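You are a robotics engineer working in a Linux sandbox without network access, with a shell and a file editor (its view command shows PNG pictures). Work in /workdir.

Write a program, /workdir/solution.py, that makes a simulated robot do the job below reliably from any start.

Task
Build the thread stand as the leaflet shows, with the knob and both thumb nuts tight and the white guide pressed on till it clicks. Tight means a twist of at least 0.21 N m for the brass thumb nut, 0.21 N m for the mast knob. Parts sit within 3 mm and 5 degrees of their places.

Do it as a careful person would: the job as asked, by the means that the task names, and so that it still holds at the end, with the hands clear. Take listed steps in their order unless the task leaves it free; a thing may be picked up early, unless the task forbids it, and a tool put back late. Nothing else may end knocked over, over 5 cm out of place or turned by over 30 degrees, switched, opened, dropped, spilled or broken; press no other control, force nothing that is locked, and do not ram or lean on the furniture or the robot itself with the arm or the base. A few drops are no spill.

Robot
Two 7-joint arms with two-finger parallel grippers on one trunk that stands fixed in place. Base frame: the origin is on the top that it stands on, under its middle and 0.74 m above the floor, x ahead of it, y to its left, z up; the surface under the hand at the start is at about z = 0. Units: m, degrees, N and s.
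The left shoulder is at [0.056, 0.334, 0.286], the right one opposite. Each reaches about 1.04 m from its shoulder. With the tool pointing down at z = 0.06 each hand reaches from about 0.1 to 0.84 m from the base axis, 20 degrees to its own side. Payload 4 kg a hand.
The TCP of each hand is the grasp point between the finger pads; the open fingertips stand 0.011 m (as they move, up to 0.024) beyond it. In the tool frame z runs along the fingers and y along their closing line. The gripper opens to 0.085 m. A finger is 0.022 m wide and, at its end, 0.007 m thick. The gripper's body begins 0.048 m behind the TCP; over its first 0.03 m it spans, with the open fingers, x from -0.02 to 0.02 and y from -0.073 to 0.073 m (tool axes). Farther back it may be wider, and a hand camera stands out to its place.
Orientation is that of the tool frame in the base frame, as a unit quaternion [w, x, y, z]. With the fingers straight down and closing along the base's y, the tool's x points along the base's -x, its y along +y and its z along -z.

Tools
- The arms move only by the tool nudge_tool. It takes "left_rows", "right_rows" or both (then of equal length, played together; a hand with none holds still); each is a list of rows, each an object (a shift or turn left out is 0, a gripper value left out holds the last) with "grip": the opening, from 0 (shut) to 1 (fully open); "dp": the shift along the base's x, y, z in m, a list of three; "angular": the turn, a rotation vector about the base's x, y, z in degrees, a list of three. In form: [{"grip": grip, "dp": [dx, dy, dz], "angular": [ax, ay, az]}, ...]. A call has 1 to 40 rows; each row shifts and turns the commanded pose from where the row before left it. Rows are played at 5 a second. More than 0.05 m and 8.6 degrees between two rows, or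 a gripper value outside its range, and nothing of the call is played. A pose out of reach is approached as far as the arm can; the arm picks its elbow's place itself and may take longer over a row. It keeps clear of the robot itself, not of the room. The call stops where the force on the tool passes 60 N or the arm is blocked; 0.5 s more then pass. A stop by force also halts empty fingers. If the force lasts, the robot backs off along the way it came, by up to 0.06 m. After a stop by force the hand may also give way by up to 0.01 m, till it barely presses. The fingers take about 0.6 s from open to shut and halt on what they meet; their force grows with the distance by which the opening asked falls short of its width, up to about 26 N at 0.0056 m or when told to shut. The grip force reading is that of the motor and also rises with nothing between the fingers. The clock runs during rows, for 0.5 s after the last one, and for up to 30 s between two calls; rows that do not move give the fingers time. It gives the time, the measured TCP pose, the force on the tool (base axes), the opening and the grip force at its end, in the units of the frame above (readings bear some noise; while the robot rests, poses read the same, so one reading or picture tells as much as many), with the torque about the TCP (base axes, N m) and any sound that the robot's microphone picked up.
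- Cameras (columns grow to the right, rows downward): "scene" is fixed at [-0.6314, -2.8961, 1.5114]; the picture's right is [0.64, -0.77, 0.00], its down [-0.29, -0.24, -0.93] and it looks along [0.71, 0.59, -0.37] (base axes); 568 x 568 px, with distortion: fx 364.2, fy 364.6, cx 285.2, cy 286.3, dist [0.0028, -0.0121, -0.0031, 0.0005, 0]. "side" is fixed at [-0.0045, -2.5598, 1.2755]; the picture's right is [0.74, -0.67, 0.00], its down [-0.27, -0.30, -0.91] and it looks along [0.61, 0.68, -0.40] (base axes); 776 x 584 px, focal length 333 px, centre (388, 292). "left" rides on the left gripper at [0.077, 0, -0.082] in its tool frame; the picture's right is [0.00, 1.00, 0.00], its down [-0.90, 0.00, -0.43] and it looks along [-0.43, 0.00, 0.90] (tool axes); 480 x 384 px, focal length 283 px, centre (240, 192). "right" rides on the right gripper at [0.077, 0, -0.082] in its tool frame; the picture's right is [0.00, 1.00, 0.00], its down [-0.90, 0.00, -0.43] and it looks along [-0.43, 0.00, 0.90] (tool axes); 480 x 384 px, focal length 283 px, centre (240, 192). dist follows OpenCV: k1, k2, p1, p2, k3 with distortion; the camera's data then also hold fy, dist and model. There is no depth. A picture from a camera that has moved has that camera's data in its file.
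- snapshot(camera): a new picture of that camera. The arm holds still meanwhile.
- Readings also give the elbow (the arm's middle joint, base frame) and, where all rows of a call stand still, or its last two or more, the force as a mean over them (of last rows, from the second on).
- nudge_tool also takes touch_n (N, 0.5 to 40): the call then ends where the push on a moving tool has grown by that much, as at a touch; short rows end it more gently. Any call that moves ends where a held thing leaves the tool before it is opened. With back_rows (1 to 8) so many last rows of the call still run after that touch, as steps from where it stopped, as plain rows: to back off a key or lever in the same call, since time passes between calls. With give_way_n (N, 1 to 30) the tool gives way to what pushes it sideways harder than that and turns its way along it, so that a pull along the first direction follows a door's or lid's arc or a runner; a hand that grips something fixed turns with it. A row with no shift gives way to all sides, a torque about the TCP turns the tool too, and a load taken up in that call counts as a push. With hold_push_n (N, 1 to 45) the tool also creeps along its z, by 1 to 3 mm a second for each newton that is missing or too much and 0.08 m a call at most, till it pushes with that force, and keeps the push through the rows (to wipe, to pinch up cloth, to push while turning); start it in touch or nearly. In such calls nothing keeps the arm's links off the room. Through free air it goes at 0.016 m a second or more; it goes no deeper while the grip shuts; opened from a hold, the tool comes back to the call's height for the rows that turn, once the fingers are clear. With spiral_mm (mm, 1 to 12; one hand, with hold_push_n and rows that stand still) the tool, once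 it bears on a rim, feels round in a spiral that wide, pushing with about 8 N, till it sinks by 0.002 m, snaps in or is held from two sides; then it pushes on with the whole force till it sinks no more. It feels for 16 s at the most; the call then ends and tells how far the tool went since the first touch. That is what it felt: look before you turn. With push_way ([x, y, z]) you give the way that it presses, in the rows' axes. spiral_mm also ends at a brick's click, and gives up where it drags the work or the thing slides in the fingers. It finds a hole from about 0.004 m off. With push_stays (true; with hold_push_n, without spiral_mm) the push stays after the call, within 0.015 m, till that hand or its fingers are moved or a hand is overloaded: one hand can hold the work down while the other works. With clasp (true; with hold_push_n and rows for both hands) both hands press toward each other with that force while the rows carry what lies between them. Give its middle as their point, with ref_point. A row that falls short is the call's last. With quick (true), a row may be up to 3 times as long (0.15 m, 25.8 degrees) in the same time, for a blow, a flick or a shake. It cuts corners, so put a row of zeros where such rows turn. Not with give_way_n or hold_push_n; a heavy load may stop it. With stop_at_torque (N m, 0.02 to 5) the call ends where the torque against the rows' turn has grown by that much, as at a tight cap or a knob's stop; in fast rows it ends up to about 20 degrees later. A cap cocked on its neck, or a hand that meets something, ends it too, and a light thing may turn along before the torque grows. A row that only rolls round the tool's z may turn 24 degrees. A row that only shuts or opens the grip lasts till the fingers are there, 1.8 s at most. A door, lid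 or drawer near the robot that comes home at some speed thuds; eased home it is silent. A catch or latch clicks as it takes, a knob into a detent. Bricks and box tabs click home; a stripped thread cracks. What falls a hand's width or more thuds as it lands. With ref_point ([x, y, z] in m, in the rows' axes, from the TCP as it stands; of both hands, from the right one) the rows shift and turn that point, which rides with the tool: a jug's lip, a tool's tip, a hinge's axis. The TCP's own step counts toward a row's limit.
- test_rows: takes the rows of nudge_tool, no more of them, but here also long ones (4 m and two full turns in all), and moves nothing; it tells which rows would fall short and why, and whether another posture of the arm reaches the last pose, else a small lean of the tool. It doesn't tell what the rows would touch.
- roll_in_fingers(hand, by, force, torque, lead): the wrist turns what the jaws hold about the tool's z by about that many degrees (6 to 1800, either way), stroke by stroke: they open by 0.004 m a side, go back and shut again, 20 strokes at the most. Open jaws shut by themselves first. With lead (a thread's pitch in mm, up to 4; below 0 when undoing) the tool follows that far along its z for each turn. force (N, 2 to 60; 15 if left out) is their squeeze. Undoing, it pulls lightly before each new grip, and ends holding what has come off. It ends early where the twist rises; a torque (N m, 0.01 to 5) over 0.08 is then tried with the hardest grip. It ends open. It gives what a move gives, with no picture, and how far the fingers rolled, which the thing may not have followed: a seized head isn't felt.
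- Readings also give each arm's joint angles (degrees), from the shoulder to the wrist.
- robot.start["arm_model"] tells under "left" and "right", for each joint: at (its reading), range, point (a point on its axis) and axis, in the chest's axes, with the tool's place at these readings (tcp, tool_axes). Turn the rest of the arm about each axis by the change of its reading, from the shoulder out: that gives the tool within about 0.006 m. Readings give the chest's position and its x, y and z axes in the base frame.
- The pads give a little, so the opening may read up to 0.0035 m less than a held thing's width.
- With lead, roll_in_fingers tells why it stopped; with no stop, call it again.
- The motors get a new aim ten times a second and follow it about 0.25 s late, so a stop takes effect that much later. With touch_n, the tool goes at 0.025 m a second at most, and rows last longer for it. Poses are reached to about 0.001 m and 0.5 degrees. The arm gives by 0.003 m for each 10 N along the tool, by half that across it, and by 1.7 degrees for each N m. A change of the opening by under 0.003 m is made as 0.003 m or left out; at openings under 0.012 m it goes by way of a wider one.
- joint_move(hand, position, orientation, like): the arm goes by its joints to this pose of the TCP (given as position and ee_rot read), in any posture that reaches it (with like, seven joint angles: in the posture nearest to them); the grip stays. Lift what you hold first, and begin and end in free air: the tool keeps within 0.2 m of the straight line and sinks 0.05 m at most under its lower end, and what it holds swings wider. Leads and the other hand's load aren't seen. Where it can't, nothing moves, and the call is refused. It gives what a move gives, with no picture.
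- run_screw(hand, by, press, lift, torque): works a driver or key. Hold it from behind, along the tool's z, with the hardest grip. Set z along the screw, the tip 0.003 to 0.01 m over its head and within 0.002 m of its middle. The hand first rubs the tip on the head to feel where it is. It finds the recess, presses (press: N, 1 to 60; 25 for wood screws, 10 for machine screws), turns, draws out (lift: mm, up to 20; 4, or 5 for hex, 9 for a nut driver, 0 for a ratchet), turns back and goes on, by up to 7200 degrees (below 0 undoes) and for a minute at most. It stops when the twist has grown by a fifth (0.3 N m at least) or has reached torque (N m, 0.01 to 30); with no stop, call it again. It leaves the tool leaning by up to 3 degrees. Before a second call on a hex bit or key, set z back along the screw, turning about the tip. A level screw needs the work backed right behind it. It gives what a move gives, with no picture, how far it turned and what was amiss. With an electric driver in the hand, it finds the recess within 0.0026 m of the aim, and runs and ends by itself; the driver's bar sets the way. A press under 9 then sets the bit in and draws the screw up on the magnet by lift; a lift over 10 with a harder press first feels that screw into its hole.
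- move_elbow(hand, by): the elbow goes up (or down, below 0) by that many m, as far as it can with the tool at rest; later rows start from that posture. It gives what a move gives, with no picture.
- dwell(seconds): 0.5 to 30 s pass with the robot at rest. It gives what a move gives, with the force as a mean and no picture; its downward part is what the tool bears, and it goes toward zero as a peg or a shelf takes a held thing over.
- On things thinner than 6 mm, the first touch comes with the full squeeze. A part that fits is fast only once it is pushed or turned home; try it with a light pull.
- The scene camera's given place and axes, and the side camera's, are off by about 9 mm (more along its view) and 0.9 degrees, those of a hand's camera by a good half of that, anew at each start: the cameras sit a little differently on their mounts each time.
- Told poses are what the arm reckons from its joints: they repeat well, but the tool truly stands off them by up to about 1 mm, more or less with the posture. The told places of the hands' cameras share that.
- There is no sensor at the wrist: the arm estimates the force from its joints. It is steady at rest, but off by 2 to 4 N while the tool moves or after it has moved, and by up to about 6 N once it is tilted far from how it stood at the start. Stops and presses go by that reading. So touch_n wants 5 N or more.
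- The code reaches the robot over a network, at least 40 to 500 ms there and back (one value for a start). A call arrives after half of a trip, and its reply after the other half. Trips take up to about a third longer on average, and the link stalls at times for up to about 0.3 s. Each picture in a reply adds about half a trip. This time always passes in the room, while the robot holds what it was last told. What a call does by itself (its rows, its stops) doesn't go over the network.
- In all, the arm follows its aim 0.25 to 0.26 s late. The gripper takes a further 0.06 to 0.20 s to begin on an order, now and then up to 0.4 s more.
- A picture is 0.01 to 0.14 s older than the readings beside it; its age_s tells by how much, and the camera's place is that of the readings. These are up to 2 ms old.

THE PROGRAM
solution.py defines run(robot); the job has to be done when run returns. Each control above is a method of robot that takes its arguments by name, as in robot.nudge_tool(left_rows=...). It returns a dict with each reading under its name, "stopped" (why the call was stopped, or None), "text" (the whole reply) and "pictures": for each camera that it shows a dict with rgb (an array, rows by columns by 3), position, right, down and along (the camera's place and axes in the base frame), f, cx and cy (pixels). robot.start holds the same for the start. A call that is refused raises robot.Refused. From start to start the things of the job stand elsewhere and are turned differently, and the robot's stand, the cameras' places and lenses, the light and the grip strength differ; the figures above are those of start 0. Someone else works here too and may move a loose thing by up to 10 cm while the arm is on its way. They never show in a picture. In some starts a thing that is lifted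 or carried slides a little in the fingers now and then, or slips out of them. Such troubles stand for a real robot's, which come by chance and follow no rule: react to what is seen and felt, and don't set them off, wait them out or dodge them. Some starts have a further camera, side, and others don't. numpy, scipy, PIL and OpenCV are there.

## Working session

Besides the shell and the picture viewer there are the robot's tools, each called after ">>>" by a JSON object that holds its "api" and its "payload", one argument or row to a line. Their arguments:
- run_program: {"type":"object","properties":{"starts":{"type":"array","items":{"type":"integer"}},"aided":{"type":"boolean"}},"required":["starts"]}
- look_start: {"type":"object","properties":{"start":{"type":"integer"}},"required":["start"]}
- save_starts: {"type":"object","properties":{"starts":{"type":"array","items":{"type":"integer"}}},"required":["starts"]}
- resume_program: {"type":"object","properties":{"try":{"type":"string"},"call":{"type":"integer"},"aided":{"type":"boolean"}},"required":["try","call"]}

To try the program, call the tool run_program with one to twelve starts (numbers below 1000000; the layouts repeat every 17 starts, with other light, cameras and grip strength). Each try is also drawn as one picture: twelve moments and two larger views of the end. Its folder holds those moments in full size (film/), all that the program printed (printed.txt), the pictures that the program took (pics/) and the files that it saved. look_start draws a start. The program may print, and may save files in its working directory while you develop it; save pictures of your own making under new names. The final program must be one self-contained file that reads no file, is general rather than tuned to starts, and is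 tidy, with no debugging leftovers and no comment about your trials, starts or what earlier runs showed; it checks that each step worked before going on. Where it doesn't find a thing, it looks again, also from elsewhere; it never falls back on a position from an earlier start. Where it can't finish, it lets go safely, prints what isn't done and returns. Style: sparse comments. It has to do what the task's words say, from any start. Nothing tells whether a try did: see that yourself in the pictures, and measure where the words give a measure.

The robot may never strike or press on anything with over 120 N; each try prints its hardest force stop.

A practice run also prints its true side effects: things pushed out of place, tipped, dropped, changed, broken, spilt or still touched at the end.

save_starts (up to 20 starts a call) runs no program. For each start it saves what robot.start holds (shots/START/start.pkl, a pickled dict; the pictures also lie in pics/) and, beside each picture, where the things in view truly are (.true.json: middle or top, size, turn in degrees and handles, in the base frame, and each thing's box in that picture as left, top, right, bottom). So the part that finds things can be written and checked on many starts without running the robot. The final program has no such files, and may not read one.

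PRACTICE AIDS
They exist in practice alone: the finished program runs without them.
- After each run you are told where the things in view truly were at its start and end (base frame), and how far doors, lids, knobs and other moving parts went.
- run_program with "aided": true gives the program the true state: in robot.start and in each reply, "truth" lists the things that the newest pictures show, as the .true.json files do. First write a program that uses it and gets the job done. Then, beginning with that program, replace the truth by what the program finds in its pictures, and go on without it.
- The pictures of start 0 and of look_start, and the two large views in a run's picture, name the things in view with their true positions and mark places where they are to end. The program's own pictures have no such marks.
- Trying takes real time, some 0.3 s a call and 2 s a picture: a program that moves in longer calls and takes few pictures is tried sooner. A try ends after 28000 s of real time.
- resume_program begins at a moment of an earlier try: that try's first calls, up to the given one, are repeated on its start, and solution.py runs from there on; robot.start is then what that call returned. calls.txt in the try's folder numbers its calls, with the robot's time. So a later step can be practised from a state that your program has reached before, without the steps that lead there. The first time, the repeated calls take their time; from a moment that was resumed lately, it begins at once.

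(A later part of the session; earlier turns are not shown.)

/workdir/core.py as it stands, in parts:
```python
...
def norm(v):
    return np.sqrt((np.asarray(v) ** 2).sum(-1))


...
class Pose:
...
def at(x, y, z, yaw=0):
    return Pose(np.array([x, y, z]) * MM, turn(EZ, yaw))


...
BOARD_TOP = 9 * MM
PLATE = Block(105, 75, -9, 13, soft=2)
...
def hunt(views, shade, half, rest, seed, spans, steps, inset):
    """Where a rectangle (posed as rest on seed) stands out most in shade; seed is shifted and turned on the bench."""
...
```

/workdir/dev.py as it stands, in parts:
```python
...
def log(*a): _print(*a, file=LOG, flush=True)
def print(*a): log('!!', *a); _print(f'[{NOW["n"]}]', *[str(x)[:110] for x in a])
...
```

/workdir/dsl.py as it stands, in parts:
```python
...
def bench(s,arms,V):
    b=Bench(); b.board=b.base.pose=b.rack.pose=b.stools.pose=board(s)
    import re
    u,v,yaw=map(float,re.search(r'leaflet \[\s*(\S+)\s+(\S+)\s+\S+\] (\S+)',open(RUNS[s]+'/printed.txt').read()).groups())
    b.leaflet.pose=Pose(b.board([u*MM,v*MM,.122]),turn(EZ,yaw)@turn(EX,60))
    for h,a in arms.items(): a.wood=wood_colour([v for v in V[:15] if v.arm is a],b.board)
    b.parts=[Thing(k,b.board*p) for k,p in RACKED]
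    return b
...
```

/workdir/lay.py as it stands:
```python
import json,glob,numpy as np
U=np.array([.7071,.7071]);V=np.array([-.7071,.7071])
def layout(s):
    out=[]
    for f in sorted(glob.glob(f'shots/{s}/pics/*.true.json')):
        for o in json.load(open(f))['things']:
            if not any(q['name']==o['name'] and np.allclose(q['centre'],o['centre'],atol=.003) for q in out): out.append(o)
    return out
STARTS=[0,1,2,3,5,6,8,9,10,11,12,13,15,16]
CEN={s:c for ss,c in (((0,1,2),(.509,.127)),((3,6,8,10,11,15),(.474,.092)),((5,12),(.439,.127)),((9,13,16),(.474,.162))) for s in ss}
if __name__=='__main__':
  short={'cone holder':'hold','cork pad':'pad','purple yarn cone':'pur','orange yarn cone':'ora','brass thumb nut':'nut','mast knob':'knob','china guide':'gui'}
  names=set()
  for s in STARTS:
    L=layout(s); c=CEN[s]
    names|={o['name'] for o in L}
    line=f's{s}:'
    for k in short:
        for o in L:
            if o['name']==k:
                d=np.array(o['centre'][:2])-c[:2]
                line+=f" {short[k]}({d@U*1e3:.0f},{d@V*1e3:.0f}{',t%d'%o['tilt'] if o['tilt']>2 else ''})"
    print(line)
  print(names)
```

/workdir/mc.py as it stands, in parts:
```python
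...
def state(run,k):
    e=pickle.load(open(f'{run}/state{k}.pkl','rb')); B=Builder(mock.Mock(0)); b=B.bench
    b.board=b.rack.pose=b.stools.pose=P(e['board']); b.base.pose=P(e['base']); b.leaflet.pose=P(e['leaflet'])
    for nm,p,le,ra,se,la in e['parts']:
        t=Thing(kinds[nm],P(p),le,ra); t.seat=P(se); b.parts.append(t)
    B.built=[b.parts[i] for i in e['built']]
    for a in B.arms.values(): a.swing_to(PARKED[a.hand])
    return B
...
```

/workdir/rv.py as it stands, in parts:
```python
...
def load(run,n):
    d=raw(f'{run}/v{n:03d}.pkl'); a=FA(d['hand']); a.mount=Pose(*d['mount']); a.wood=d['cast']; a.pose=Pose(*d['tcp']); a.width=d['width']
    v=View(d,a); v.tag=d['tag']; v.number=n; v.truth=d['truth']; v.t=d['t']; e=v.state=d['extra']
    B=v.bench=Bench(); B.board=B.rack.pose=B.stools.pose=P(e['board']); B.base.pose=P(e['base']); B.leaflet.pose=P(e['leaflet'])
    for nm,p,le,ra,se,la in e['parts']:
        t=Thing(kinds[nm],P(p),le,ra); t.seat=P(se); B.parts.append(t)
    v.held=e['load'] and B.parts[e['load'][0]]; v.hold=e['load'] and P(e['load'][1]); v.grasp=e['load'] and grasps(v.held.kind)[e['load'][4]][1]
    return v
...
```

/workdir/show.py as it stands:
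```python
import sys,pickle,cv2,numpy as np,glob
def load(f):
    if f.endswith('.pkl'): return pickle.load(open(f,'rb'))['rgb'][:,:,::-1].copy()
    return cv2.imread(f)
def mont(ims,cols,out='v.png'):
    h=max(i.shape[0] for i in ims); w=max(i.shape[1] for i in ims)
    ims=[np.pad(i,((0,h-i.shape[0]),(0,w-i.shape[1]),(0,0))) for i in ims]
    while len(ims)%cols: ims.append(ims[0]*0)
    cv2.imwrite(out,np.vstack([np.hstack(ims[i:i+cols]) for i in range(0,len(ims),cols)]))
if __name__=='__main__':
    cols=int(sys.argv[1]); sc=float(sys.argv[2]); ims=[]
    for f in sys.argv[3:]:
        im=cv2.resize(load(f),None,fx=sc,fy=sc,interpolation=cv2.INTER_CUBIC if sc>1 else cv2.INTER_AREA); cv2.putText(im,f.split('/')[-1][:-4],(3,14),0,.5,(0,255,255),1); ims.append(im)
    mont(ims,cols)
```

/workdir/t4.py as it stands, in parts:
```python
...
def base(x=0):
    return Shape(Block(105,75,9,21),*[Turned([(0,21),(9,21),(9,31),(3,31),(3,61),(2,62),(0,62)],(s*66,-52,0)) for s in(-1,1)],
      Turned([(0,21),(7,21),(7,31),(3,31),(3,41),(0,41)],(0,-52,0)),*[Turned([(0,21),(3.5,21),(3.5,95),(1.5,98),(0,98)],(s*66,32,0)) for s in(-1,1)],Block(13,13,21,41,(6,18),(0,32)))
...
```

```bash
cd /workdir && cat src/l_build*; cat dev.py; cat rv.py; cat dg.py
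```

```text
# ---------------------------------------------------------------- screwing

class Screwing:
    """Turns a load that bears on its stud by strokes of the wrist; the goal keeps count of the degrees."""

    def __init__(self, load, space, goal, axis):
        self.load, self.arm, self.goal = load, load.arm, goal
        self.seat = np.r_[axis[:2], goal.pose.p[2] + 0.5 * MM + load.hold.inv().p[2]]
        self.low, self.high = (self.free_roll(space, sign) for sign in (-1, 1))

    def free_roll(self, space, sign):
        *q, roll = self.arm.present_posture()
        while sign * roll < STROKE and space.room([*q, roll + 10 * sign], self.load.grasp.letting_go) > 2 * MM:
            roll += 10 * sign
        return np.clip(roll, -STROKE, STROKE)

    def turn(self, degrees, step, **options):
        start = self.arm.roll
        stopped = self.arm.play(rolls(self.arm.aim, degrees, step), **options)
        self.goal.turned += self.arm.roll - start
        return bool(stopped)

    def stroke(self, start, degrees, step=23.5, sink=0, **options):
        """Takes a new grip at this roll of the wrist and turns; tells whether the twist stopped it."""
        aim = self.arm.aim
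        upright = Pose([*self.seat[:2], max(aim.p[2] - sink, self.seat[2])], swing(aim.z, -EZ) @ aim.R)
        back = rolls(upright, start - self.arm.roll)
        self.arm.play([aim, upright, *back, back[-1]], self.load.grasp.loose, 0)
        if self.load.slipped():
            raise Trouble(f'the {self.load.thing.kind.name} has come off')
        return self.turn(degrees, step, **options)

    def holds(self, torque, degrees=42):
        return self.stroke(min(self.arm.roll, self.high - degrees), degrees, 3, stop_at_torque=torque)

    def tighten(self, torque):
        """Whether the load holds against this twist, both before and after some last hard turns."""
        if not self.holds(torque):
            return False
        for _ in range(3):
            if self.holds(0.5, 30):
                break
        return all(self.holds(torque) for _ in range(1 if self.goal.turned > 2200 else 2))

    def run(self):
        """Tells whether the load is on and tight; one that jams at once is undone again."""
        span = self.high - self.low
        if span < 60:
            return False
        sink = LEAD * span / 360
        self.arm.push(5, 4)
        self.turn(max(0, self.high - self.arm.roll), 15, hold_push_n=5, stop_at_torque=0.45)
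        self.arm.line(self.arm.pose)
        torque = 0.28
        while not (self.stroke(self.low, span, sink=sink, stop_at_torque=torque) and self.tighten(torque)):
            if self.goal.turned > 4200:
                raise Trouble(f'the {self.load.thing.kind.name} does not get tight')
            torque = 0.28 if self.goal.turned < 3000 else 0.23
        if self.goal.turned > 1400:
            return True
        for _ in range(int(self.goal.turned / span) + 2):
            self.stroke(self.high, -span, sink=-sink)
        return False


# ---------------------------------------------------------------- building

class Builder(Handler):
    def __init__(self, robot):
        super().__init__(robot)
        self.built = []

    def true_place(self, view, goal):
        """The shift from where goal is thought to be to where this view shows it."""
        bench, base = self.bench, self.bench.base
        plate = fit(BARE_PLATE, base.pose, [view], (1, 1, 0.5), (0.05, 0.05, 0.2), others=bench.things(base))
        top = goal.pose.up(goal.rise).p
        shift = plate(base.pose.local(top)) - top
        for mast in [t for t in self.built if t.kind.turns == 4][-1:]:
            seed = mast.pose.shifted(shift)
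            seen = fit(mast.shape, seed, [view], (0.7, 0.7, 0.5), (0.5, 0.5, 1), others=bench.things(mast))
            shift = seen(mast.pose.local(top)) - top
        return shift * [1, 1, 0]

    def screw(self, goal, axis):
        """Tells whether the load is screwed tight; after a trouble it is left on its thread."""
        thing = self.load.thing
        try:
            return Screwing(self.load, self.space(self.load.arm), goal, axis).run()
        except Trouble:
            self.let_go(goal.pose)
            thing.lose()
            raise

    def insert(self, goal):
        """Puts the load on its post or into its socket; a nut or the knob is screwed tight."""
        load = self.load
        arm, kind = load.arm, load.thing.kind
        if goal.engages(load.thing):
            if self.screw(goal, arm.aim.p):
                return
            self.lift(goal.rise + HOVER)
        for attempt in range(3):
            view, pose = self.hover(goal, jolted=attempt > 0)
            if kind.screwed and (angle(load.hold.z, -EZ) > 5 or abs(load.hold(kind.shape.middle)[0]) > 3 * MM):
                raise Trouble(f'the {kind.name} has slid in the fingers')
            pose = pose.shifted(self.true_place(view, goal))
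            depth = goal.pose.p[2] + goal.rise - pose.p[2]
            tool = pose * load.hold.inv()
            left = self.lower(tool, depth)
            if kind.screwed:
                goal.turned = 0
                if abs(left - depth) < 6 * MM and self.screw(goal, pose.p):
                    return
            elif attempt or left < depth + 3.5 * MM:
                for spiral in (left > depth - 5 * MM, True):
                    if arm.pose.p[2] - tool.p[2] > 3 * MM:
                        arm.push(10, 8, **{'spiral_mm': 4} if spiral else {})
                *aside, left = arm.pose.p - tool.p
                enough = 0.006 if attempt == 2 and kind.turns == 4 else 0.012
                if norm(aside) < 5.5 * MM and left < max(3 * MM, depth - enough):
                    return
            arm.line(arm.aim.up(tool.p[2] + depth + HOVER - arm.aim.p[2]), 0.005)
            arm.reckon()
        raise Trouble(f'the {kind.name} does not go on')

    def press(self, thing):
        """Presses the guide down with the shut fingertips till it clicks."""
        for arm in sorted(self.arms.values(), key=lambda a: norm(a.pose.p - thing.middle)) * 2:
            if not self.clicked():
                with reported():
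                    self.poise(arm, thing.pose.up(thing.shape.height).p)
                    for newtons in (6, 22, 32, 44):
                        if not self.clicked():
                            arm.push(newtons, 8)
                    self.withdraw(arm, 0.04)
        if not self.clicked():
            raise Trouble('the guide has not clicked')

    def clicked(self):
        return any(sound in arm.heard for arm in self.arms.values() for sound in ('snap', 'click'))

    def views_round(self, view, thing, slant):
        """This view and then, as they are asked for, views of the part from other sides."""
        yield view
        for side in (-45, 45, 135):
            yield from filter(None, [self.look_at(view.arm, thing.middle, 0.2, side, slant)])

    def seat_in(self, view, thing, goal):
        """By what margin the view shows the part on its post (one from above tells less), and how high up."""
        others, best = self.bench.things(thing), (-1, 0)
        least = 0.48 if angle(view.camera.p - thing.middle, EZ) < 38 else 0.22 if thing.kind is SPRING else 0.33
        for rise in np.arange(0, goal.rise + 2 * MM, 1.5 * MM):
            pose = fit(thing.shape, goal.pose.up(rise), [view], (1, 1, 0.7), (1, 1, 1), others=others, reaches=(2, 1.5))
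            score = likeness(thing.kind, pose, [view], others) - 0.1 * (rise > 2.5 * MM)
            best = max(best, (score - least, pose.p[2] - goal.pose.p[2]))
        return best

    def confirm(self, thing, view, goal):
        """Makes sure from pictures that the part is down on its place."""
        readings = []
        for view in self.views_round(view, thing, -30):
            readings.append(self.seat_in(view, thing, goal))
            if readings[-1][0] > 0 and readings[-1][1] < 3.3 * MM:
                return
        margin, rise = max(readings)
        thing.pose, thing.racked = goal.pose.up(rise), True
        if margin <= 0:
            thing.lose()
        raise Trouble(f'the {thing.kind.name} is not down on its place')

    def skew(self, view, beam):
        """By how many degrees the guide arm is turned from its place."""
        place, others = self.bench.base.pose * beam.seat, self.bench.things(beam)
        for view in self.views_round(view, beam, 15):
            poses = [fit(beam.shape, place * at(0, 0, 0, yaw), [view], (2, 2, 1), (1, 1, 4), others=others,
                         reaches=(5, 3, 2, 1.5)) for yaw in range(-12, 13, 3)]
            score, yaw = max((likeness(beam.kind, pose, [view], others), bearing(place.R.T @ pose.R[:, 0]))
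                             for pose in poses)
            if score > 0.35:
                return yaw
        raise Trouble('the guide arm is not to be made out')

    def square(self, view, grasp):
        """Tightening the knob twists the masts in their play; this turns them back, by the knob."""
        arm, beam = view.arm, next(t for t in self.built if t.kind is GUIDE_ARM)
        for _ in range(6):
            above = view.tool
            skew = self.skew(view, beam)
            if abs(skew) < 1.5:
                return
            self.travel(arm, above, grasp.loose)
            arm.line(above.up(-grasp.back), 0.01)
            arm.grip(0)
            arm.play(rolls(arm.aim, skew, 1), stop_at_torque=0.22)
            self.withdraw(arm, grasp.back, grasp.loose)
            view = self.look(arm)
        raise Trouble('the guide arm stands askew')

    def put_on(self, kind, goal):
        """Brings a part of this kind to goal, perhaps by way of a resting place; returns it, its grasp and a view."""
        for _ in range(12):
            free = [t for t in self.bench.parts if t.kind is kind and not t.seat]
            thing = min(free, key=lambda t: norm(t.middle - goal.pose.p) if t.pose else 0)
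            try:
                step = self.fetch(thing, goal)
                if step is not goal:
                    self.set_down(step)
                    continue
                grasp = self.load.grasp
                self.insert(goal)
                view = self.let_go(goal.pose)
                self.confirm(thing, view, goal)
                return thing, grasp, view
            except Trouble as trouble:
                print(trouble)
                self.recover()
                goal.pose = self.follow_base() * goal.pose
                if not thing.pose and thing.haunts and goal.bears(thing.haunts[-1]):
                    thing.haunts[2:] = [Thing(kind, goal.pose.up(rise), racked=True) for rise in (0, goal.rise)]
        raise Trouble(f'the {kind.name} could not be fitted')

    def build_in(self, kind, place, entry):
        thing, grasp, view = self.put_on(kind, Goal(kind.shape, self.bench.base.pose * place, BOARD_TOP + entry * MM))
        thing.seat = place
        if kind is GUIDE:
            self.press(thing)
        if kind is KNOB:
            self.square(view, grasp)
        self.built.append(thing)

    def build(self):
        for step in STEPS[len(self.built):]:
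            self.build_in(*step)

    def clear_off(self):
        for arm in self.arms.values():
            try:
                self.travel(arm, PARKED[arm.hand], FULL_OPENING)
            except Trouble:
                self.withdraw(arm, 0.1)


def run(robot):
    builder = Builder(robot)
    try:
        builder.get_bearings()
        builder.take_stock()
        builder.build()
        print('The thread stand is built.')
    except Trouble as trouble:
        print(f'Stopped: {trouble}. Not done:', ', '.join(step[0].name for step in STEPS[len(builder.built):]))
    builder.clear_off()


# dev only
import pickle, time, base64, traceback
LOG = open('log.txt', 'w')
STATE = None
HOOK = [None]
_print = print
def log(*a): _print(*a, file=LOG, flush=True)
def print(*a): log('!!', *a); _print(f'[{NOW["n"]}]', *[str(x)[:110] for x in a])
NOW = {'n': 0, 'v': 0, 'b': None, 'last': {}, 't': 0}
def uvz(p):
    b = NOW['b'].bench
    return np.round(b.board.local(p) / MM, 1).tolist()
def r1(x): return np.round(x, 1).tolist()
class Proxy:
    def __init__(s, robot, start):
        s.r, s.start, s.Refused = robot, start, robot.Refused
    def __getattr__(s, name):
        f = getattr(s.r, name)
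        def call(**k):
            NOW['n'] += 1
            r = f(**k)
            if name != 'snapshot':
                h = k.get('hand') or ('left' if 'left_rows' in k else 'right')
                NOW['last'] = {x: y for x, y in r.items() if x not in ('pictures', 'truth', 'text')}; NOW['t'] = r['t']
                o = {x: y for x, y in k.items() if not x.endswith('_rows') and x not in ('position', 'orientation', 'like', 'hand', 'push_way')}
                ex = {x[:14]: str(y)[:150] if x != 'stopped' else y[11:18] + y[y.find(':'):][:60] for x, y in r.items() if y is not None and not (x.startswith(('left_', 'right_', 'chest')) or 'joints allow' in x or x in ('text', 'truth', 'pictures', 't'))}
                log(f"   #{NOW['n']} t{r['t']} {h[0]}{len(k.get(h + '_rows', []))} {uvz(r[h + '_position'])} F{r[h + '_force']} w{r[h + '_gripper_width'] * 1e3:.1f} J3,7 {r[h + '_joint angles'][2]:.0f},{r[h + '_joint angles'][6]:.0f} e{r[h + '_elbow'][2]:.2f}", o or '', ex or '')
            return r
        return call
def dump(b):
    P = lambda p: p and (p.p, p.R)
    return dict(board=P(b.bench.board), base=P(b.bench.base.pose), leaflet=P(b.bench.leaflet.pose),
                parts=[(t.kind.name, P(t.pose), t.leaning, t.racked, P(t.seat), [(P(h.pose), h.leaning, h.racked) for h in t.haunts]) for t in b.bench.parts],
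                built=[b.bench.parts.index(t) for t in b.built], arms={h: (P(a.mount), a.wood, P(a.aim), a.heard) for h, a in b.arms.items()},
                load=b.load and (b.bench.parts.index(b.load.thing), P(b.load.hold), b.load.arm.hand, b.load.width, next((i for i, g in enumerate(grasps(b.load.thing.kind)) if g[1].letting_go is b.load.grasp.letting_go), 0)),
                now={k: v for k, v in NOW.items() if k != 'b'}, start={k: v for k, v in b.robot.start.items() if k in ('arm_model', 'chest position')})
def restore(b, d):
    P = lambda p: p and Pose(*p)
    kinds = {k.name: k for k in LOOSE + [r[0] for r in RACKED]}
    B = b.bench; B.board = B.rack.pose = B.stools.pose = P(d['board']); B.base.pose = P(d['base']); B.leaflet.pose = P(d['leaflet']); B.parts = []
    for n, p, le, ra, se, la in d['parts']:
        t = Thing(kinds[n], P(p), le, ra); t.seat = P(se); t.haunts = [Thing(t.kind, P(a), x, y) for a, x, y in la] if isinstance(la, list) else []; B.parts.append(t)
    b.built = [B.parts[i] for i in d['built']]
    for h, (m, w, aim, heard) in d['arms'].items(): a = b.arms[h]; a.mount, a.wood, a.aim, a.heard = P(m), w, P(aim), heard
    if d['load']:
        i, hold, h, w, g = d['load']; b.load = Load(b.arms[h], B.parts[i], grasps(B.parts[i].kind)[g][1]); b.load.hold, b.load.width = P(hold), w
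_look = Arm.look
def look(self):
    v = _look(self); NOW['v'] += 1; v.number = NOW['v']
    p = self.shot['pictures'][self.hand]
    pickle.dump(dict(p, rgb=cv2.imencode('.png', np.asarray(p['rgb']))[1], hand=self.hand, tcp=(self.pose.p, self.pose.R), width=self.width, mount=(self.mount.p, self.mount.R), cast=self.wood,
                     truth=self.shot.get('truth'), tag=traceback.extract_stack()[-3].name, t=self.reply['t'], joints=self.joints, extra=dump(NOW['b'])), open(f'v{v.number:03d}.pkl', 'wb'))
    log(f'   view {v.number} #{NOW["n"]}', traceback.extract_stack()[-3].name)
    return v
Arm.look = look
def wrapm(cls, name, after):
    f = getattr(cls, name) if cls else globals()[name]
    def g(*a, **k):
        t = time.process_time(); r = f(*a, **k); s = after(r, *a, **k)
        if s: log(f' {name}:', s, f'({time.process_time() - t:.0f}s)' if time.process_time() - t > 2 else '')
        return r
    setattr(cls, name, g) if cls else globals().__setitem__(name, g)
def desc(t): return f'{t.kind.name} ' + (f'{uvz(t.middle)} t{angle(t.pose.z, EZ):.0f} s{t.score:.2f}' if t.pose else 'LOST')
def held_truth(v, hold):
    t = NOW['b'].load.thing; c = (v.tool * hold)(t.shape.middle)
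    return ' '.join(f"true-est {r1(v.tool.R.T @ (o['centre'] - c) / MM)} tilt {o['tilt']}" for o in v.arm.shot.get('truth') or [] if o['name'] == t.kind.name and norm(o['centre'] - c) < 0.025)
def true_of(t, v):
    O = [o for o in v.arm.shot.get('truth') or [] if o['name'] == t.kind.name]
    o = t.pose and O and min(O, key=lambda o: norm(o['centre'] - t.middle))
    return f" | true-est {r1((o['centre'] - t.middle) / MM)} t{o['tilt']}" if o else ''.join(f" | true {uvz(np.array(o['centre']))} t{o['tilt']}" for o in O)
wrapm(Keeper, 'check', lambda r, s, t, v: f'{r} {desc(t)}' + 'L' * bool(t.leaning) + 'R' * bool(t.racked) + true_of(t, v))
wrapm(Keeper, 'watch', lambda r, s, *a: r and [desc(t) for t in s.bench.parts if not t.pose or t.shape is CONE])
wrapm(Keeper, 'take_stock', lambda r, s: [desc(t) for t in s.bench.parts if not t.racked])
wrapm(Keeper, 'make_out', lambda r, s, t, p: f'{r} at {uvz(p)} {desc(t)}' + true_of(t, s.views[-1]))
wrapm(Keeper, 'follow_base', lambda r, s: f'{r1((r(s.bench.base.pose.p) - s.bench.base.pose.p) / MM)} {bearing(r.R[:, 0]):.1f}')
wrapm(Keeper, 'seek', lambda r, s, t, *a: desc(t))
wrapm(Handler, 'plan', lambda r, *a: f'{r.arm.hand} cost {r.cost:.0f} tilt {r.grasp.tilt} tool {r1(r.grasp.tool.p / MM)} w {r.grasp.width / MM:.1f} to {uvz(r.goal.pose.p)}' if r else 'none')
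wrapm(None, 'plan_rescue', lambda r, *a: f'{r.arm.hand} cost {r.cost:.0f} tilt {r.grasp.tilt} tool {r1(r.grasp.tool.p / MM)} w {r.grasp.width / MM:.1f} to {uvz(r.goal.pose.p)}' if r else 'none')
wrapm(Handler, 'pinpoint', lambda r, s, t, v: f'{r1((r(t.shape.middle) - t.middle) / MM)} {r.degrees_to(t.pose):.1f}deg like {likeness(t.kind, r, [v], s.bench.things(t)):.2f}')
wrapm(None, 'fit_held', lambda r, sh, h, v, *a: f'{r1((r(h.inv().p)) / MM)} {r1(rotation_vector(r.R @ h.R.T))} e{v.agreement(*v.outline(sh, v.tool * r, held=True)[1:3]):.2f} ' + held_truth(v, r))
wrapm(Builder, 'true_place', lambda r, s, *a: r1(r @ s.bench.board.R / MM))
wrapm(Handler, 'lower', lambda r, s, tool, left: f'left {r / MM:.1f} of {left / MM:.1f}, off {r1((s.load.arm.pose.p - tool.p) @ s.bench.board.R / MM)[:2]}')
wrapm(Builder, 'skew', lambda r, *a: f'{r:.1f}')
wrapm(Screwing, 'tighten', lambda r, s, *a: f'{r} turned {s.goal.turned:.0f} range {s.low:.0f} {s.high:.0f}')
wrapm(Builder, 'seat_in', lambda r, *a: f'{r[0]:.2f} {r[1] / MM:.1f}')
_build_in = Builder.build_in
def build_in(self, kind, *a):
    pickle.dump(dump(self), open(f'state{len(self.built)}.pkl', 'wb'))
    log(f'STEP {len(self.built)} {kind.name} after call {NOW["n"]} t{NOW["t"]} cpu {time.process_time():.0f}')
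    if len(self.built) == STOP: raise SystemExit
    _build_in(self, kind, *a)
Builder.build_in = build_in
_init = Builder.__init__
def init(self, robot):
    start = dict(robot.start)
    if STATE:
        d = pickle.loads(base64.b64decode(STATE)); start = {**d['start'], **d['now']['last']}; NOW.update(d['now'])
    _init(self, Proxy(robot, start)); NOW['b'] = self
    if STATE:
        restore(self, d); self.get_bearings = self.take_stock = lambda: None
Builder.__init__ = init
STOP = None
_run = run
def run(robot):
    try:
        if HOOK[0]: HOOK[0](Builder(robot))
        else: _run(robot)
    except SystemExit: pass
    except Exception: log(traceback.format_exc()); _print('CRASH', traceback.format_exc()[-150:])
    log(f'END t{NOW["t"]} calls {NOW["n"]} views {NOW["v"]} cpu {time.process_time():.0f}')
"""load logged views with their state"""
from dsl import *
kinds={k.name:k for k in LOOSE+[r[0] for r in RACKED]}
def P(p): return p and Pose(*p)
def load(run,n):
    d=raw(f'{run}/v{n:03d}.pkl'); a=FA(d['hand']); a.mount=Pose(*d['mount']); a.wood=d['cast']; a.pose=Pose(*d['tcp']); a.width=d['width']
    v=View(d,a); v.tag=d['tag']; v.number=n; v.truth=d['truth']; v.t=d['t']; e=v.state=d['extra']
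    B=v.bench=Bench(); B.board=B.rack.pose=B.stools.pose=P(e['board']); B.base.pose=P(e['base']); B.leaflet.pose=P(e['leaflet'])
    for nm,p,le,ra,se,la in e['parts']:
        t=Thing(kinds[nm],P(p),le,ra); t.seat=P(se); B.parts.append(t)
    v.held=e['load'] and B.parts[e['load'][0]]; v.hold=e['load'] and P(e['load'][1]); v.grasp=e['load'] and grasps(v.held.kind)[e['load'][4]][1]
    return v
def tags(run): return [(k+1,pickle.load(open(f,'rb'))['tag']) for k,f in enumerate(sorted(glob.glob(run+'/v[0-9]*.pkl')))]
def sheet(T,cols):
    T=list(T)
    while len(T)%cols: T.append(0*T[0])
    cv2.imwrite('v.png',np.vstack([np.hstack(T[i:i+cols]) for i in range(0,len(T),cols)]))
def full(v,scale=1,over=True):
    im=cv2.resize(np.ascontiguousarray(v.rgb[:,:,::-1]),None,fx=scale,fy=scale,interpolation=cv2.INTER_CUBIC)
    for t in v.bench.things() if over else ():
        if t.kind in(LEAFLET,STOOLS,RACK): continue
        for p in (v.outline(t.shape,t.pose,(),t is v.held)[1]+.5)*scale-.5: cv2.circle(im,(int(p[0]*8),int(p[1]*8)),5,(255,255,0),-1,cv2.LINE_AA,3)
    cv2.putText(im,f'{v.number} {v.tag}',(3,13),0,.5,(0,255,255),1); return im
if __name__=='__main__':
    run=glob.glob(f'runs/{sys.argv[1]}')[0]
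    sheet([full(load(run,abs(int(n))),float(sys.argv[3]),int(n)>0) for n in sys.argv[4:]],int(sys.argv[2]))
"""dg.py RUN step [maxlines]: digest of a step"""
import sys,re
L=open('runs/'+sys.argv[1].replace('s','_start')+'/log.txt').read().split('\n'); on=False; out=[]; v=''
for l in L:
    if l.startswith('STEP'): on=l.split()[1]==sys.argv[2]
    if not on: continue
    if l.startswith('   view'): v='v'+l.split()[1]; continue
    if l.startswith('   #') or l.startswith((' true_place',' pinpoint')): continue
    l=re.sub(r'\.\d(?=[,\]])','',l); l=re.sub(r' tool \[.*?\] w [\d.]+','',l); l=l.replace(', ',',')
    for k in('tension ','brass thumb ',' yarn cone','china ','cone ','true-est '): l=l.replace(k,'')
    out.append((v+' ' if l[:6] in(' check',' make_',' seek:',' seat_',' fit_h') else '')+l.strip()[:95])
a=int(sys.argv[4]) if len(sys.argv)>4 else 0
print('\n'.join(out[a:a+int((sys.argv+[40])[3])]), f'\n({len(out)} lines)')
```

```bash
cd /workdir && cat dsl.py; grep -v '^   #' runs/029_start90/log.txt | cut -c1-150 | tail -40; export OMP_NUM_THREADS=1; python3 rv.py 029_start90 4 0.6 -9 -10 -11 -12 13 14 15 6
```

```text
"""load dataset as Views (dev)"""
import pickle,glob,cv2,numpy as np,sys
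import core as C
from core import *
from lay import CEN,layout
from show import mont
RUNS={int(r.split('start')[1]):r for r in glob.glob('runs/013_*')+glob.glob('runs/014_*')}
class FA:
    def __init__(s,hand): s.hand=hand; s.mount=Pose(); s.wood=np.zeros(3); s.shoulder=np.array([.06,.33 if hand=='left' else -.33,.286])
def raw(f):
    d=pickle.load(open(f,'rb')); d['rgb']=cv2.imdecode(d['rgb'],1); return d
def views(run,upto=999,only=None):
    fs=sorted(glob.glob(run+'/v[0-9]*.pkl'))
    arms={h:FA(h) for h in('left','right')}
    heads=[pickle.load(open(f,'rb')) for f in fs]
    for d in heads: arms[d['hand']].mount=Pose(*d['mount']); arms[d['hand']].wood=d['cast']
    out=[]
    for k,d in enumerate(heads[:upto]):
        if only and k+1 not in only: continue
        d['rgb']=cv2.imdecode(d['rgb'],1)
        a=arms[d['hand']]; a.pose=Pose(*d['tcp']); a.width=d['width']
        v=View(d,a); v.tag=d['tag']; v.number=k+1; v.truth=d['truth']; v.t=d['t']; v.extra=d.get('extra'); out.append(v)
    return arms,out
def truth(s):
    T=pickle.load(open(RUNS[s]+'/truth.pkl','rb'))
    for o in layout(s):
        if not any(q['name']==o['name'] and np.allclose(q['centre'],o['centre'],atol=.003) for q in T): T.append(o)
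    return T
def board(s): return Pose((*CEN[s],.009),turn(EZ,45))

def bench(s,arms,V):
    b=Bench(); b.board=b.base.pose=b.rack.pose=b.stools.pose=board(s)
    import re
    u,v,yaw=map(float,re.search(r'leaflet \[\s*(\S+)\s+(\S+)\s+\S+\] (\S+)',open(RUNS[s]+'/printed.txt').read()).groups())
    b.leaflet.pose=Pose(b.board([u*MM,v*MM,.122]),turn(EZ,yaw)@turn(EX,60))
    for h,a in arms.items(): a.wood=wood_colour([v for v in V[:15] if v.arm is a],b.board)
    b.parts=[Thing(k,b.board*p) for k,p in RACKED]
    return b
def tile(v,kind,pose,others=(),S=260,text='',held=False,shape=None):
    shape=shape or kind.shape
    c=v.project(pose(shape.middle)); r=max(14,1.25*v.size(shape,pose(shape.middle))); k=S/(2*r)
    M=np.array([[k,0,S/2-k*c[0]],[0,k,S/2-k*c[1]]])
    im=cv2.warpAffine(np.ascontiguousarray(v.rgb[:,:,::-1]),M,(S,S),flags=cv2.INTER_CUBIC)
    P,uv,n,sh=v.outline(shape,pose,others,held)
    for p in uv@M[:,:2].T+M[:,2]: cv2.circle(im,(int(p[0]*8),int(p[1]*8)),7,(255,255,0),-1,cv2.LINE_AA,3)
    cv2.putText(im,f'{getattr(v,"number","")} {text} e{v.agreement(uv,n) if len(uv) else 0:.2f}',(3,13),0,.42,(0,255,255),1)
    return im
   view 1 #8 look_at
   view 2 #10 look_at
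   view 3 #12 look_at
   view 4 #14 look_at
   view 5 #16 look_at
   view 6 #18 look_at
   view 7 #20 look_at
   view 8 #22 look_at
   view 9 #25 look_at
   view 10 #27 look_at
   view 11 #29 look_at
   view 12 #31 look_at
   view 13 #33 look_at
   view 14 #35 look_at
   view 15 #37 look_at
   view 16 #39 look_at
   view 17 #41 look_at
   view 18 #43 look_at
   view 19 #45 look_at
   view 20 #47 look_at
   view 21 #49 look_at
   view 22 #51 look_at
   view 23 #53 look_at
   view 24 #55 look_at
   view 25 #57 look_at
   view 26 #59 look_at
   view 27 #61 look_at
   view 28 #63 look_at
   view 29 #65 look_at
!! Stopped: the left camera does not make out the base. Not done: china guide, tension disc, tension disc, tension disc, tension disc, tension spring,
END t153.6 calls 67 views 29 cpu 4
```

View /workdir/v.png

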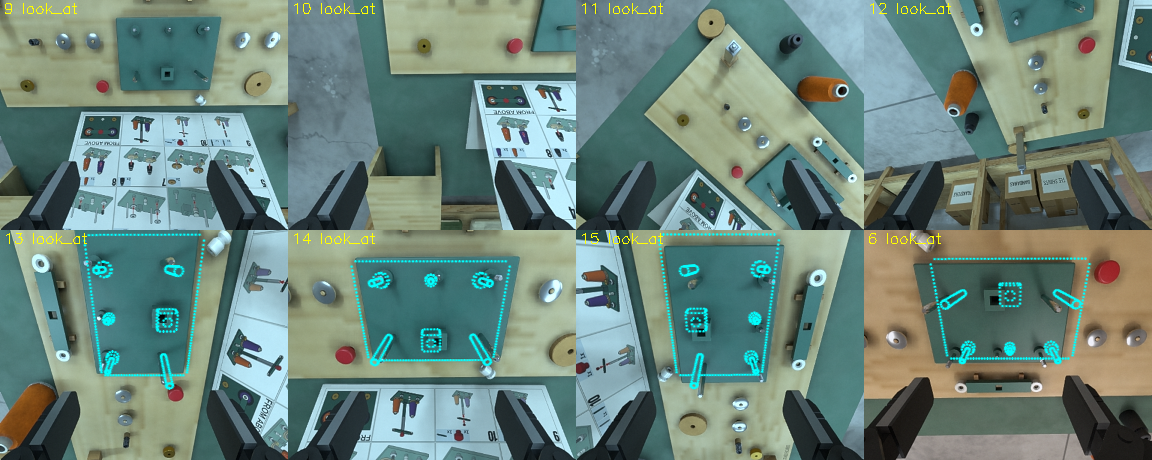

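```bash
cd /workdir && export OMP_NUM_THREADS=1 && cp -r src src_c11 && cat > t70.py <<'E'
from rv import *
import os
def score(views,seed,span,yaw,mode):
    def green(rgb):
        h=2.5*np.log(rgb[...,1]/rgb[...,0])
        return h.clip(-.4,.6) if mode==0 else (h-np.percentile(h,mode)).clip(0,1)
    half, rest = PLATE.half[:2], at(0, 0, 12)
    _, pose = hunt(views, green, half, rest, seed, (span, span, yaw), (0.01, 0.01, 6), 0.011)
    s, pose = hunt(views, green, half, rest, pose, (0.012, 0.012, 6), (0.002, 0.002, 1), 0.005)
    return s,pose
R=[]
for run in sorted(glob.glob('runs/02[14789]_*')):
    if not os.path.exists(run+'/v016.pkl'): continue
    V=[load(run,n) for n in (1,6,7,8,13,14,15,9,16)]
    b=V[-1].bench.base.pose; row=[]
    for m in (0,15):
        s,p=score(V[:1],Pose((.45,.08,BOARD_TOP)),.25,90,m); s2,p2=score(V[7:8],b,.1,48,m)
        row+=[s,norm(p.p-b.p)*1e3,score(V[1:4],V[1].bench.board,0,48,m)[0],score(V[4:7],V[1].bench.board,0,48,m)[0],s2]
    e=V[-1].state['arms']; row+=[e['right'][1][0],e['left'][1][0]]
    R.append(row)
    if min(row[0],*row[2:5])<.6 or min(row[5],*row[7:10])<.6: print(run[5:],np.round(row,2).tolist())
R=np.array(R); print(len(R)); print(np.round(np.percentile(R,[0,10,50,100],axis=0),2))
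E
time python3 t70.py
```

```text
021_start35 [0.78, 2.3, 0.58, 0.53, 0.96, 0.92, 2.3, 0.68, 0.52, 0.97, 0.25, 0.19]
021_start36 [0.82, 7.12, 0.49, 0.49, 0.94, 0.85, 7.12, 0.5, 0.5, 0.97, 0.15, 0.14]
021_start38 [0.96, 6.16, 0.55, 0.89, 0.98, 0.97, 6.16, 0.55, 0.87, 0.96, 0.19, 0.18]
021_start39 [0.98, 10.81, 0.55, 0.8, 0.99, 0.98, 10.81, 0.54, 0.79, 0.99, 0.18, 0.18]
021_start43 [0.99, 8.25, 0.57, 0.75, 0.97, 0.98, 8.25, 0.55, 0.81, 0.99, 0.18, 0.24]
021_start48 [0.9, 7.8, 0.56, 0.82, 0.98, 0.99, 7.8, 0.6, 0.81, 0.98, 0.12, 0.17]
024_start58 [0.9, 6.26, 0.77, 0.49, 0.96, 0.97, 6.26, 0.86, 0.52, 0.99, 0.24, 0.23]
027_start65 [0.63, 7.71, 0.5, 0.81, 0.99, 0.77, 7.71, 0.57, 0.85, 0.99, 0.23, 0.21]
027_start69 [0.89, 11.13, 0.52, 0.64, 0.97, 0.89, 11.13, 0.53, 0.66, 0.97, 0.17, 0.19]
027_start70 [0.85, 10.67, 0.46, 0.75, 0.95, 0.92, 10.67, 0.48, 0.78, 0.97, 0.13, 0.15]
027_start71 [0.99, 5.3, 0.84, 0.59, 0.89, 0.98, 4.08, 0.83, 0.67, 0.98, 0.2, 0.26]
027_start74 [1.0, 9.55, 0.57, 0.87, 0.97, 0.99, 9.55, 0.57, 0.87, 0.98, 0.19, 0.24]
028_start76 [0.83, 7.93, 0.5, 0.85, 0.98, 0.98, 7.93, 0.57, 0.85, 0.97, 0.09, 0.16]
028_start78 [0.99, 12.15, 0.54, 0.85, 0.98, 0.98, 13.11, 0.52, 0.86, 0.96, 0.18, 0.19]
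028_start84 [0.99, 1.34, 0.93, 0.6, 1.0, 0.99, 1.34, 0.93, 0.6, 0.97, 0.19, 0.2]
028_start86 [0.94, 1.14, 0.83, 0.59, 0.86, 0.95, 1.14, 0.84, 0.68, 0.97, 0.19, 0.25]
029_start90 [0.96, 0.0, 0.47, 0.32, 0.41, 0.95, 0.0, 0.47, 0.79, 0.98, 0.17, 0.0]
029_start91 [0.92, 4.48, 0.66, 0.54, 0.99, 0.94, 4.48, 0.67, 0.53, 0.95, 0.18, 0.2]
029_start92 [0.94, 3.3, 0.71, 0.57, 0.94, 0.88, 3.3, 0.66, 0.56, 0.92, 0.21, 0.18]
029_start95 [0.93, 11.4, 0.53, 0.95, 0.98, 0.98, 11.4, 0.57, 0.96, 0.97, 0.25, 0.16]
029_start97 [0.95, 9.14, 0.53, 0.85, 1.0, 0.94, 9.14, 0.52, 0.84, 0.99, 0.17, 0.2]
55
[[ 0.63  0.    0.46  0.32  0.41  0.77  0.    0.47  0.5   0.84  0.09  0.  ]
 [ 0.86  1.39  0.52  0.58  0.89  0.91  1.39  0.53  0.6   0.95  0.13  0.15]
 [ 0.96  5.1   0.74  0.75  0.98  0.98  5.03  0.74  0.77  0.98  0.18  0.19]
 [ 1.   12.15  0.95  0.96  1.    0.99 13.11  0.94  0.96  0.99  0.25  0.26]]
real	0m47.639s
user	0m46.377s
sys	0m0.842s
```

```bash
cd /workdir && export OMP_NUM_THREADS=1 && python3 dg.py 029s97 11 30; python3 dg.py 029s92 15 30
```

```text
STEP 11 holder after call 280 t673.2 cpu 64
v70 check: False holder [-448,21,6] t97 s0.79
v71 check: True holder [-448,22,6] t97 s0.82
plan: left cost 104 tilt 30 to [-66,32,23]
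!! no free way for the left hand
follow_base: [0,0,0] 0.0
v73 check: True holder [-448,22,6] t97 s0.81
plan: left cost 114 tilt 30 to [-66,32,23]
!! no free way for the left hand
follow_base: [0,0,0] 0.0
v75 check: True holder [-448,22,6] t97 s0.80
plan: left cost 124 tilt 30 to [-66,32,23]
!! no free way for the left hand
follow_base: [0,0,0] 0.0
v77 check: True holder [-448,21,6] t97 s0.79
plan: left cost 134 tilt 30 to [-66,32,23]
!! no free way for the left hand
follow_base: [0,0,0] 0.0
v79 check: True holder [-448,21,6] t97 s0.79
plan: left cost 144 tilt 30 to [-66,32,23]
!! no free way for the left hand
follow_base: [0,0,0] 0.0
v81 check: True holder [-448,21,6] t97 s0.79
plan: left cost 154 tilt 30 to [-66,32,23]
!! no free way for the left hand
follow_base: [0,0,0] 0.0
v83 check: True holder [-449,21,6] t97 s0.79
plan: left cost 164 tilt 30 to [-66,32,23]
!! no free way for the left hand
follow_base: [0,0,0] 0.0 
(53 lines)
STEP 15 green mast after call 345 t778.4 cpu 69
v90 check: True green mast [-345,-109,65] t0 s0.00R
plan: right cost 5 tilt 0 to [-0,32,17]
!! the green mast slipped out
follow_base: [0,0,0] 0.0
v105 make_out: False at [-345,-110,65] green mast LOST (6s)
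v108 make_out: False at [-28,3,36] green mast LOST (6s)
v111 make_out: False at [-331,-156,9] green mast LOST (6s)
v156 make_out: False at [27,87,24] green mast LOST (7s)
v159 make_out: False at [-87,-91,36] green mast LOST (7s)
!! the green mast is not to be found
follow_base: [0,0,0] 0.0
v171 make_out: False at [-345,-110,65] green mast LOST (7s)
v174 make_out: False at [43,109,9] green mast LOST (7s)
v177 make_out: False at [-328,-154,9] green mast LOST (7s)
v227 make_out: False at [-52,-82,23] green mast LOST (7s)
v230 make_out: False at [-116,-119,9] green mast LOST (7s)
!! the green mast is not to be found
follow_base: [0,0,0] 0.0
v244 make_out: False at [-345,-110,65] green mast LOST (7s)
v247 make_out: False at [224,117,14] green mast LOST (7s)
v250 make_out: False at [49,83,21] green mast LOST (7s)
v296 make_out: False at [-45,-81,25] green mast LOST (7s)
v299 make_out: False at [62,112,9] green mast LOST (7s)
!! the green mast is not to be found
follow_base: [0,0,0] 0.0
v311 make_out: False at [-345,-110,65] green mast LOST (7s)
v314 make_out: False at [-332,-153,9] green mast LOST (6s)
v317 make_out: False at [-123,-21,23] green mast LOST (7s)
v366 make_out: False at [401,-72,13] green mast LOST (5s) 
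(84 lines)
```

```bash
cd /workdir && export OMP_NUM_THREADS=1 && cat t67.py; cat mock.py | head -60; python3 rv.py 029_start97 3 0.8 70 71 72; for r in runs/0{18,21,24,27,28,29}_start*; do s=${r##*start}; if [ $((s%17)) = 12 ]; then echo $r; python3 dg.py ${r:5:3}s$s 11 8 | grep -v seat_in; python3 dg.py ${r:5:3}s$s 12 8 | grep -v seat_in; fi; done 2>&1 | cut -c1-100 | head -60
```

```text
from rv import *
import mock,time
for r,n in(('028s86',121),('028s86',146),('028s76',0),('028s80',0)):
  run='runs/'+r.replace('s','_start')
  for n in [n] if n else [k for k,t in tags(run) if t=='hover']:
    v=load(run,n); b=v.bench
    m=mock.Mock(0); m.start.update(v.state['start']); B=Builder(m); B.bench=b
    arm=B.arms[v.arm.hand]; sp=B.space(arm,v.held); g=v.grasp.moved_to(v.hold.inv()); t=time.time()
    o=[sum(bool(release_for(sp,v.held.kind,g,goal,arm.posture(v.tool))[1]) for goal in resting_places(b,v.held,tilt)) for tilt in v.held.kind.asides]
    if sum(o)<3 or 'mast' in v.held.kind.name: print(r,n,v.held.kind.name,g.tilt,o)
"""Kinematic stand-in for quick checks of the logic (no physics; pictures replayed or blank)."""
import pickle,numpy as np
from scipy.spatial.transform import Rotation as Rot
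import lib0
class Refused(Exception): pass
class Mock:
    Refused=Refused
    def __init__(s,start=0,render=None):
        s.start=pickle.load(open(f'shots/{start}/start.pkl','rb')); s.st=dict(s.start); s.render=render; s.t=0; s.calls=0
        s.P={h:(np.array(s.st[h+'_position']),lib0.q2R(s.st[h+'_ee_rot'])) for h in('left','right')}
    def out(s):
        s.calls+=1
        for h,(p,R) in s.P.items():
            s.st[h+'_position']=p.tolist(); s.st[h+'_ee_rot']=lib0.R2q(R); s.st[h+'_joint angles']=lib0.like(h,p,R)
        s.st['t']=round(s.t,1); s.st['stopped']=None; return dict(s.st)
    def nudge_tool(s,left_rows=None,right_rows=None,**k):
        for h,rows in(('left',left_rows),('right',right_rows)):
            if not rows: continue
            assert len(rows)<=40
            for r in rows:
                p,R=s.P[h]; d=np.array(r.get('dp',[0,0,0])); w=np.array(r.get('angular',[0,0,0]))
                roll=np.linalg.norm(d)<1e-9 and np.linalg.norm(np.cross(w,R[:,2]))<.05
                assert np.linalg.norm(d)<=.05 and np.linalg.norm(w)<=(24 if roll else 8.6),(d,w)
                s.P[h]=(p+d,Rot.from_rotvec(w,degrees=True).as_matrix()@R)
                if 'grip' in r: s.st[h+'_gripper_width']=r['grip']*.085
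            s.t+=.2*len(rows)+.7
        return s.out()
    def joint_move(s,hand,position,orientation,like=None):
        s.P[hand]=(np.array(position),lib0.q2R(orientation)); s.t+=8; return s.out()
    def move_elbow(s,hand,by): s.calls-=1; return s.out()
    def snapshot(s,camera):
        p,R=s.P[camera]; C=R@lib0.CAM_R
        pic=dict(position=p+R@lib0.CAM_P,right=C[:,0],down=C[:,1],along=C[:,2],f=283.,cx=240,cy=192)
        pic['rgb']=s.render(pic); return {'pictures':{camera:pic}}
runs/018_start12
 
(0 lines)
 
(0 lines)
runs/024_start63
STEP 11 holder after call 305 t739.4 cpu 71
v73 check: False holder [-451,20,6] t97 s0.76 | [-0,-0,-0] t97
v74 check: True holder [-451,21,6] t97 s0.79 | [-0,-0,-0] t97
plan: left cost 73 tilt 105 to [-81,-219,9] (7s)
v76 fit_held: [0,0,-0] [-0,-6,0] e0.53 [-2,1,0] tilt 95
v77 fit_held: [-0,-0,0] [0,-0,0] e0.49 [-1,0,1] tilt 89
lower: left 0.1 of 0,off [0,-0]
v78 check: True holder [-100,-200,6] t97 s0.75 | [0,0,-0] t97 
(18 lines)
STEP 12 holder after call 351 t839.5 cpu 85
v87 check: True holder [367,-156,27] t0 s0.75 | [0,1,-0] t0
plan: none (13s)
plan: left cost 33 tilt 15 to [66,32,23]
plan: left cost 33 tilt 15 to [66,32,23]
plan: left cost 81 tilt 60 to [-111,-120,9]
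v88 check: True silver mast [345,-109,70] t0 s0.00R | [0,1,-0] t0
plan: left cost 81 tilt 60 to [-111,-120,9] 
(18 lines)
runs/028_start80
STEP 11 holder after call 300 t782.3 cpu 83
v75 check: False holder [-450,22,6] t97 s0.79
v76 check: True holder [-450,22,6] t97 s0.83
plan: left cost 62 tilt 105 to [-141,-139,18] (5s)
v78 fit_held: [-0,-0,-0] [0,0,0] e0.72
lower: left 0.4 of 0,off [-0,0]
v79 check: True holder [-160,-119,15] t98 s0.79
v80 check: True holder [-160,-120,16] t98 s0.78 
(17 lines)
STEP 12 holder after call 344 t883.0 cpu 95
v88 check: True holder [368,-157,27] t0 s0.78
plan: none (13s)
plan: left cost 34 tilt 15 to [66,32,23]
plan: left cost 34 tilt 15 to [66,32,23]
plan: left cost 80 tilt 60 to [-111,-140,9]
v89 check: True silver mast [344,-109,70] t1 s0.00R
plan: left cost 79 tilt 60 to [-111,-140,9] 
(16 lines)
runs/029_start97
STEP 11 holder after call 280 t673.2 cpu 64
v70 check: False holder [-448,21,6] t97 s0.79
v71 check: True holder [-448,22,6] t97 s0.82
plan: left cost 104 tilt 30 to [-66,32,23]
!! no free way for the left hand
follow_base: [0,0,0] 0.0
v73 check: True holder [-448,22,6] t97 s0.81
plan: left cost 114 tilt 30 to [-66,32,23] 
(53 lines)
 
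(0 lines)
```

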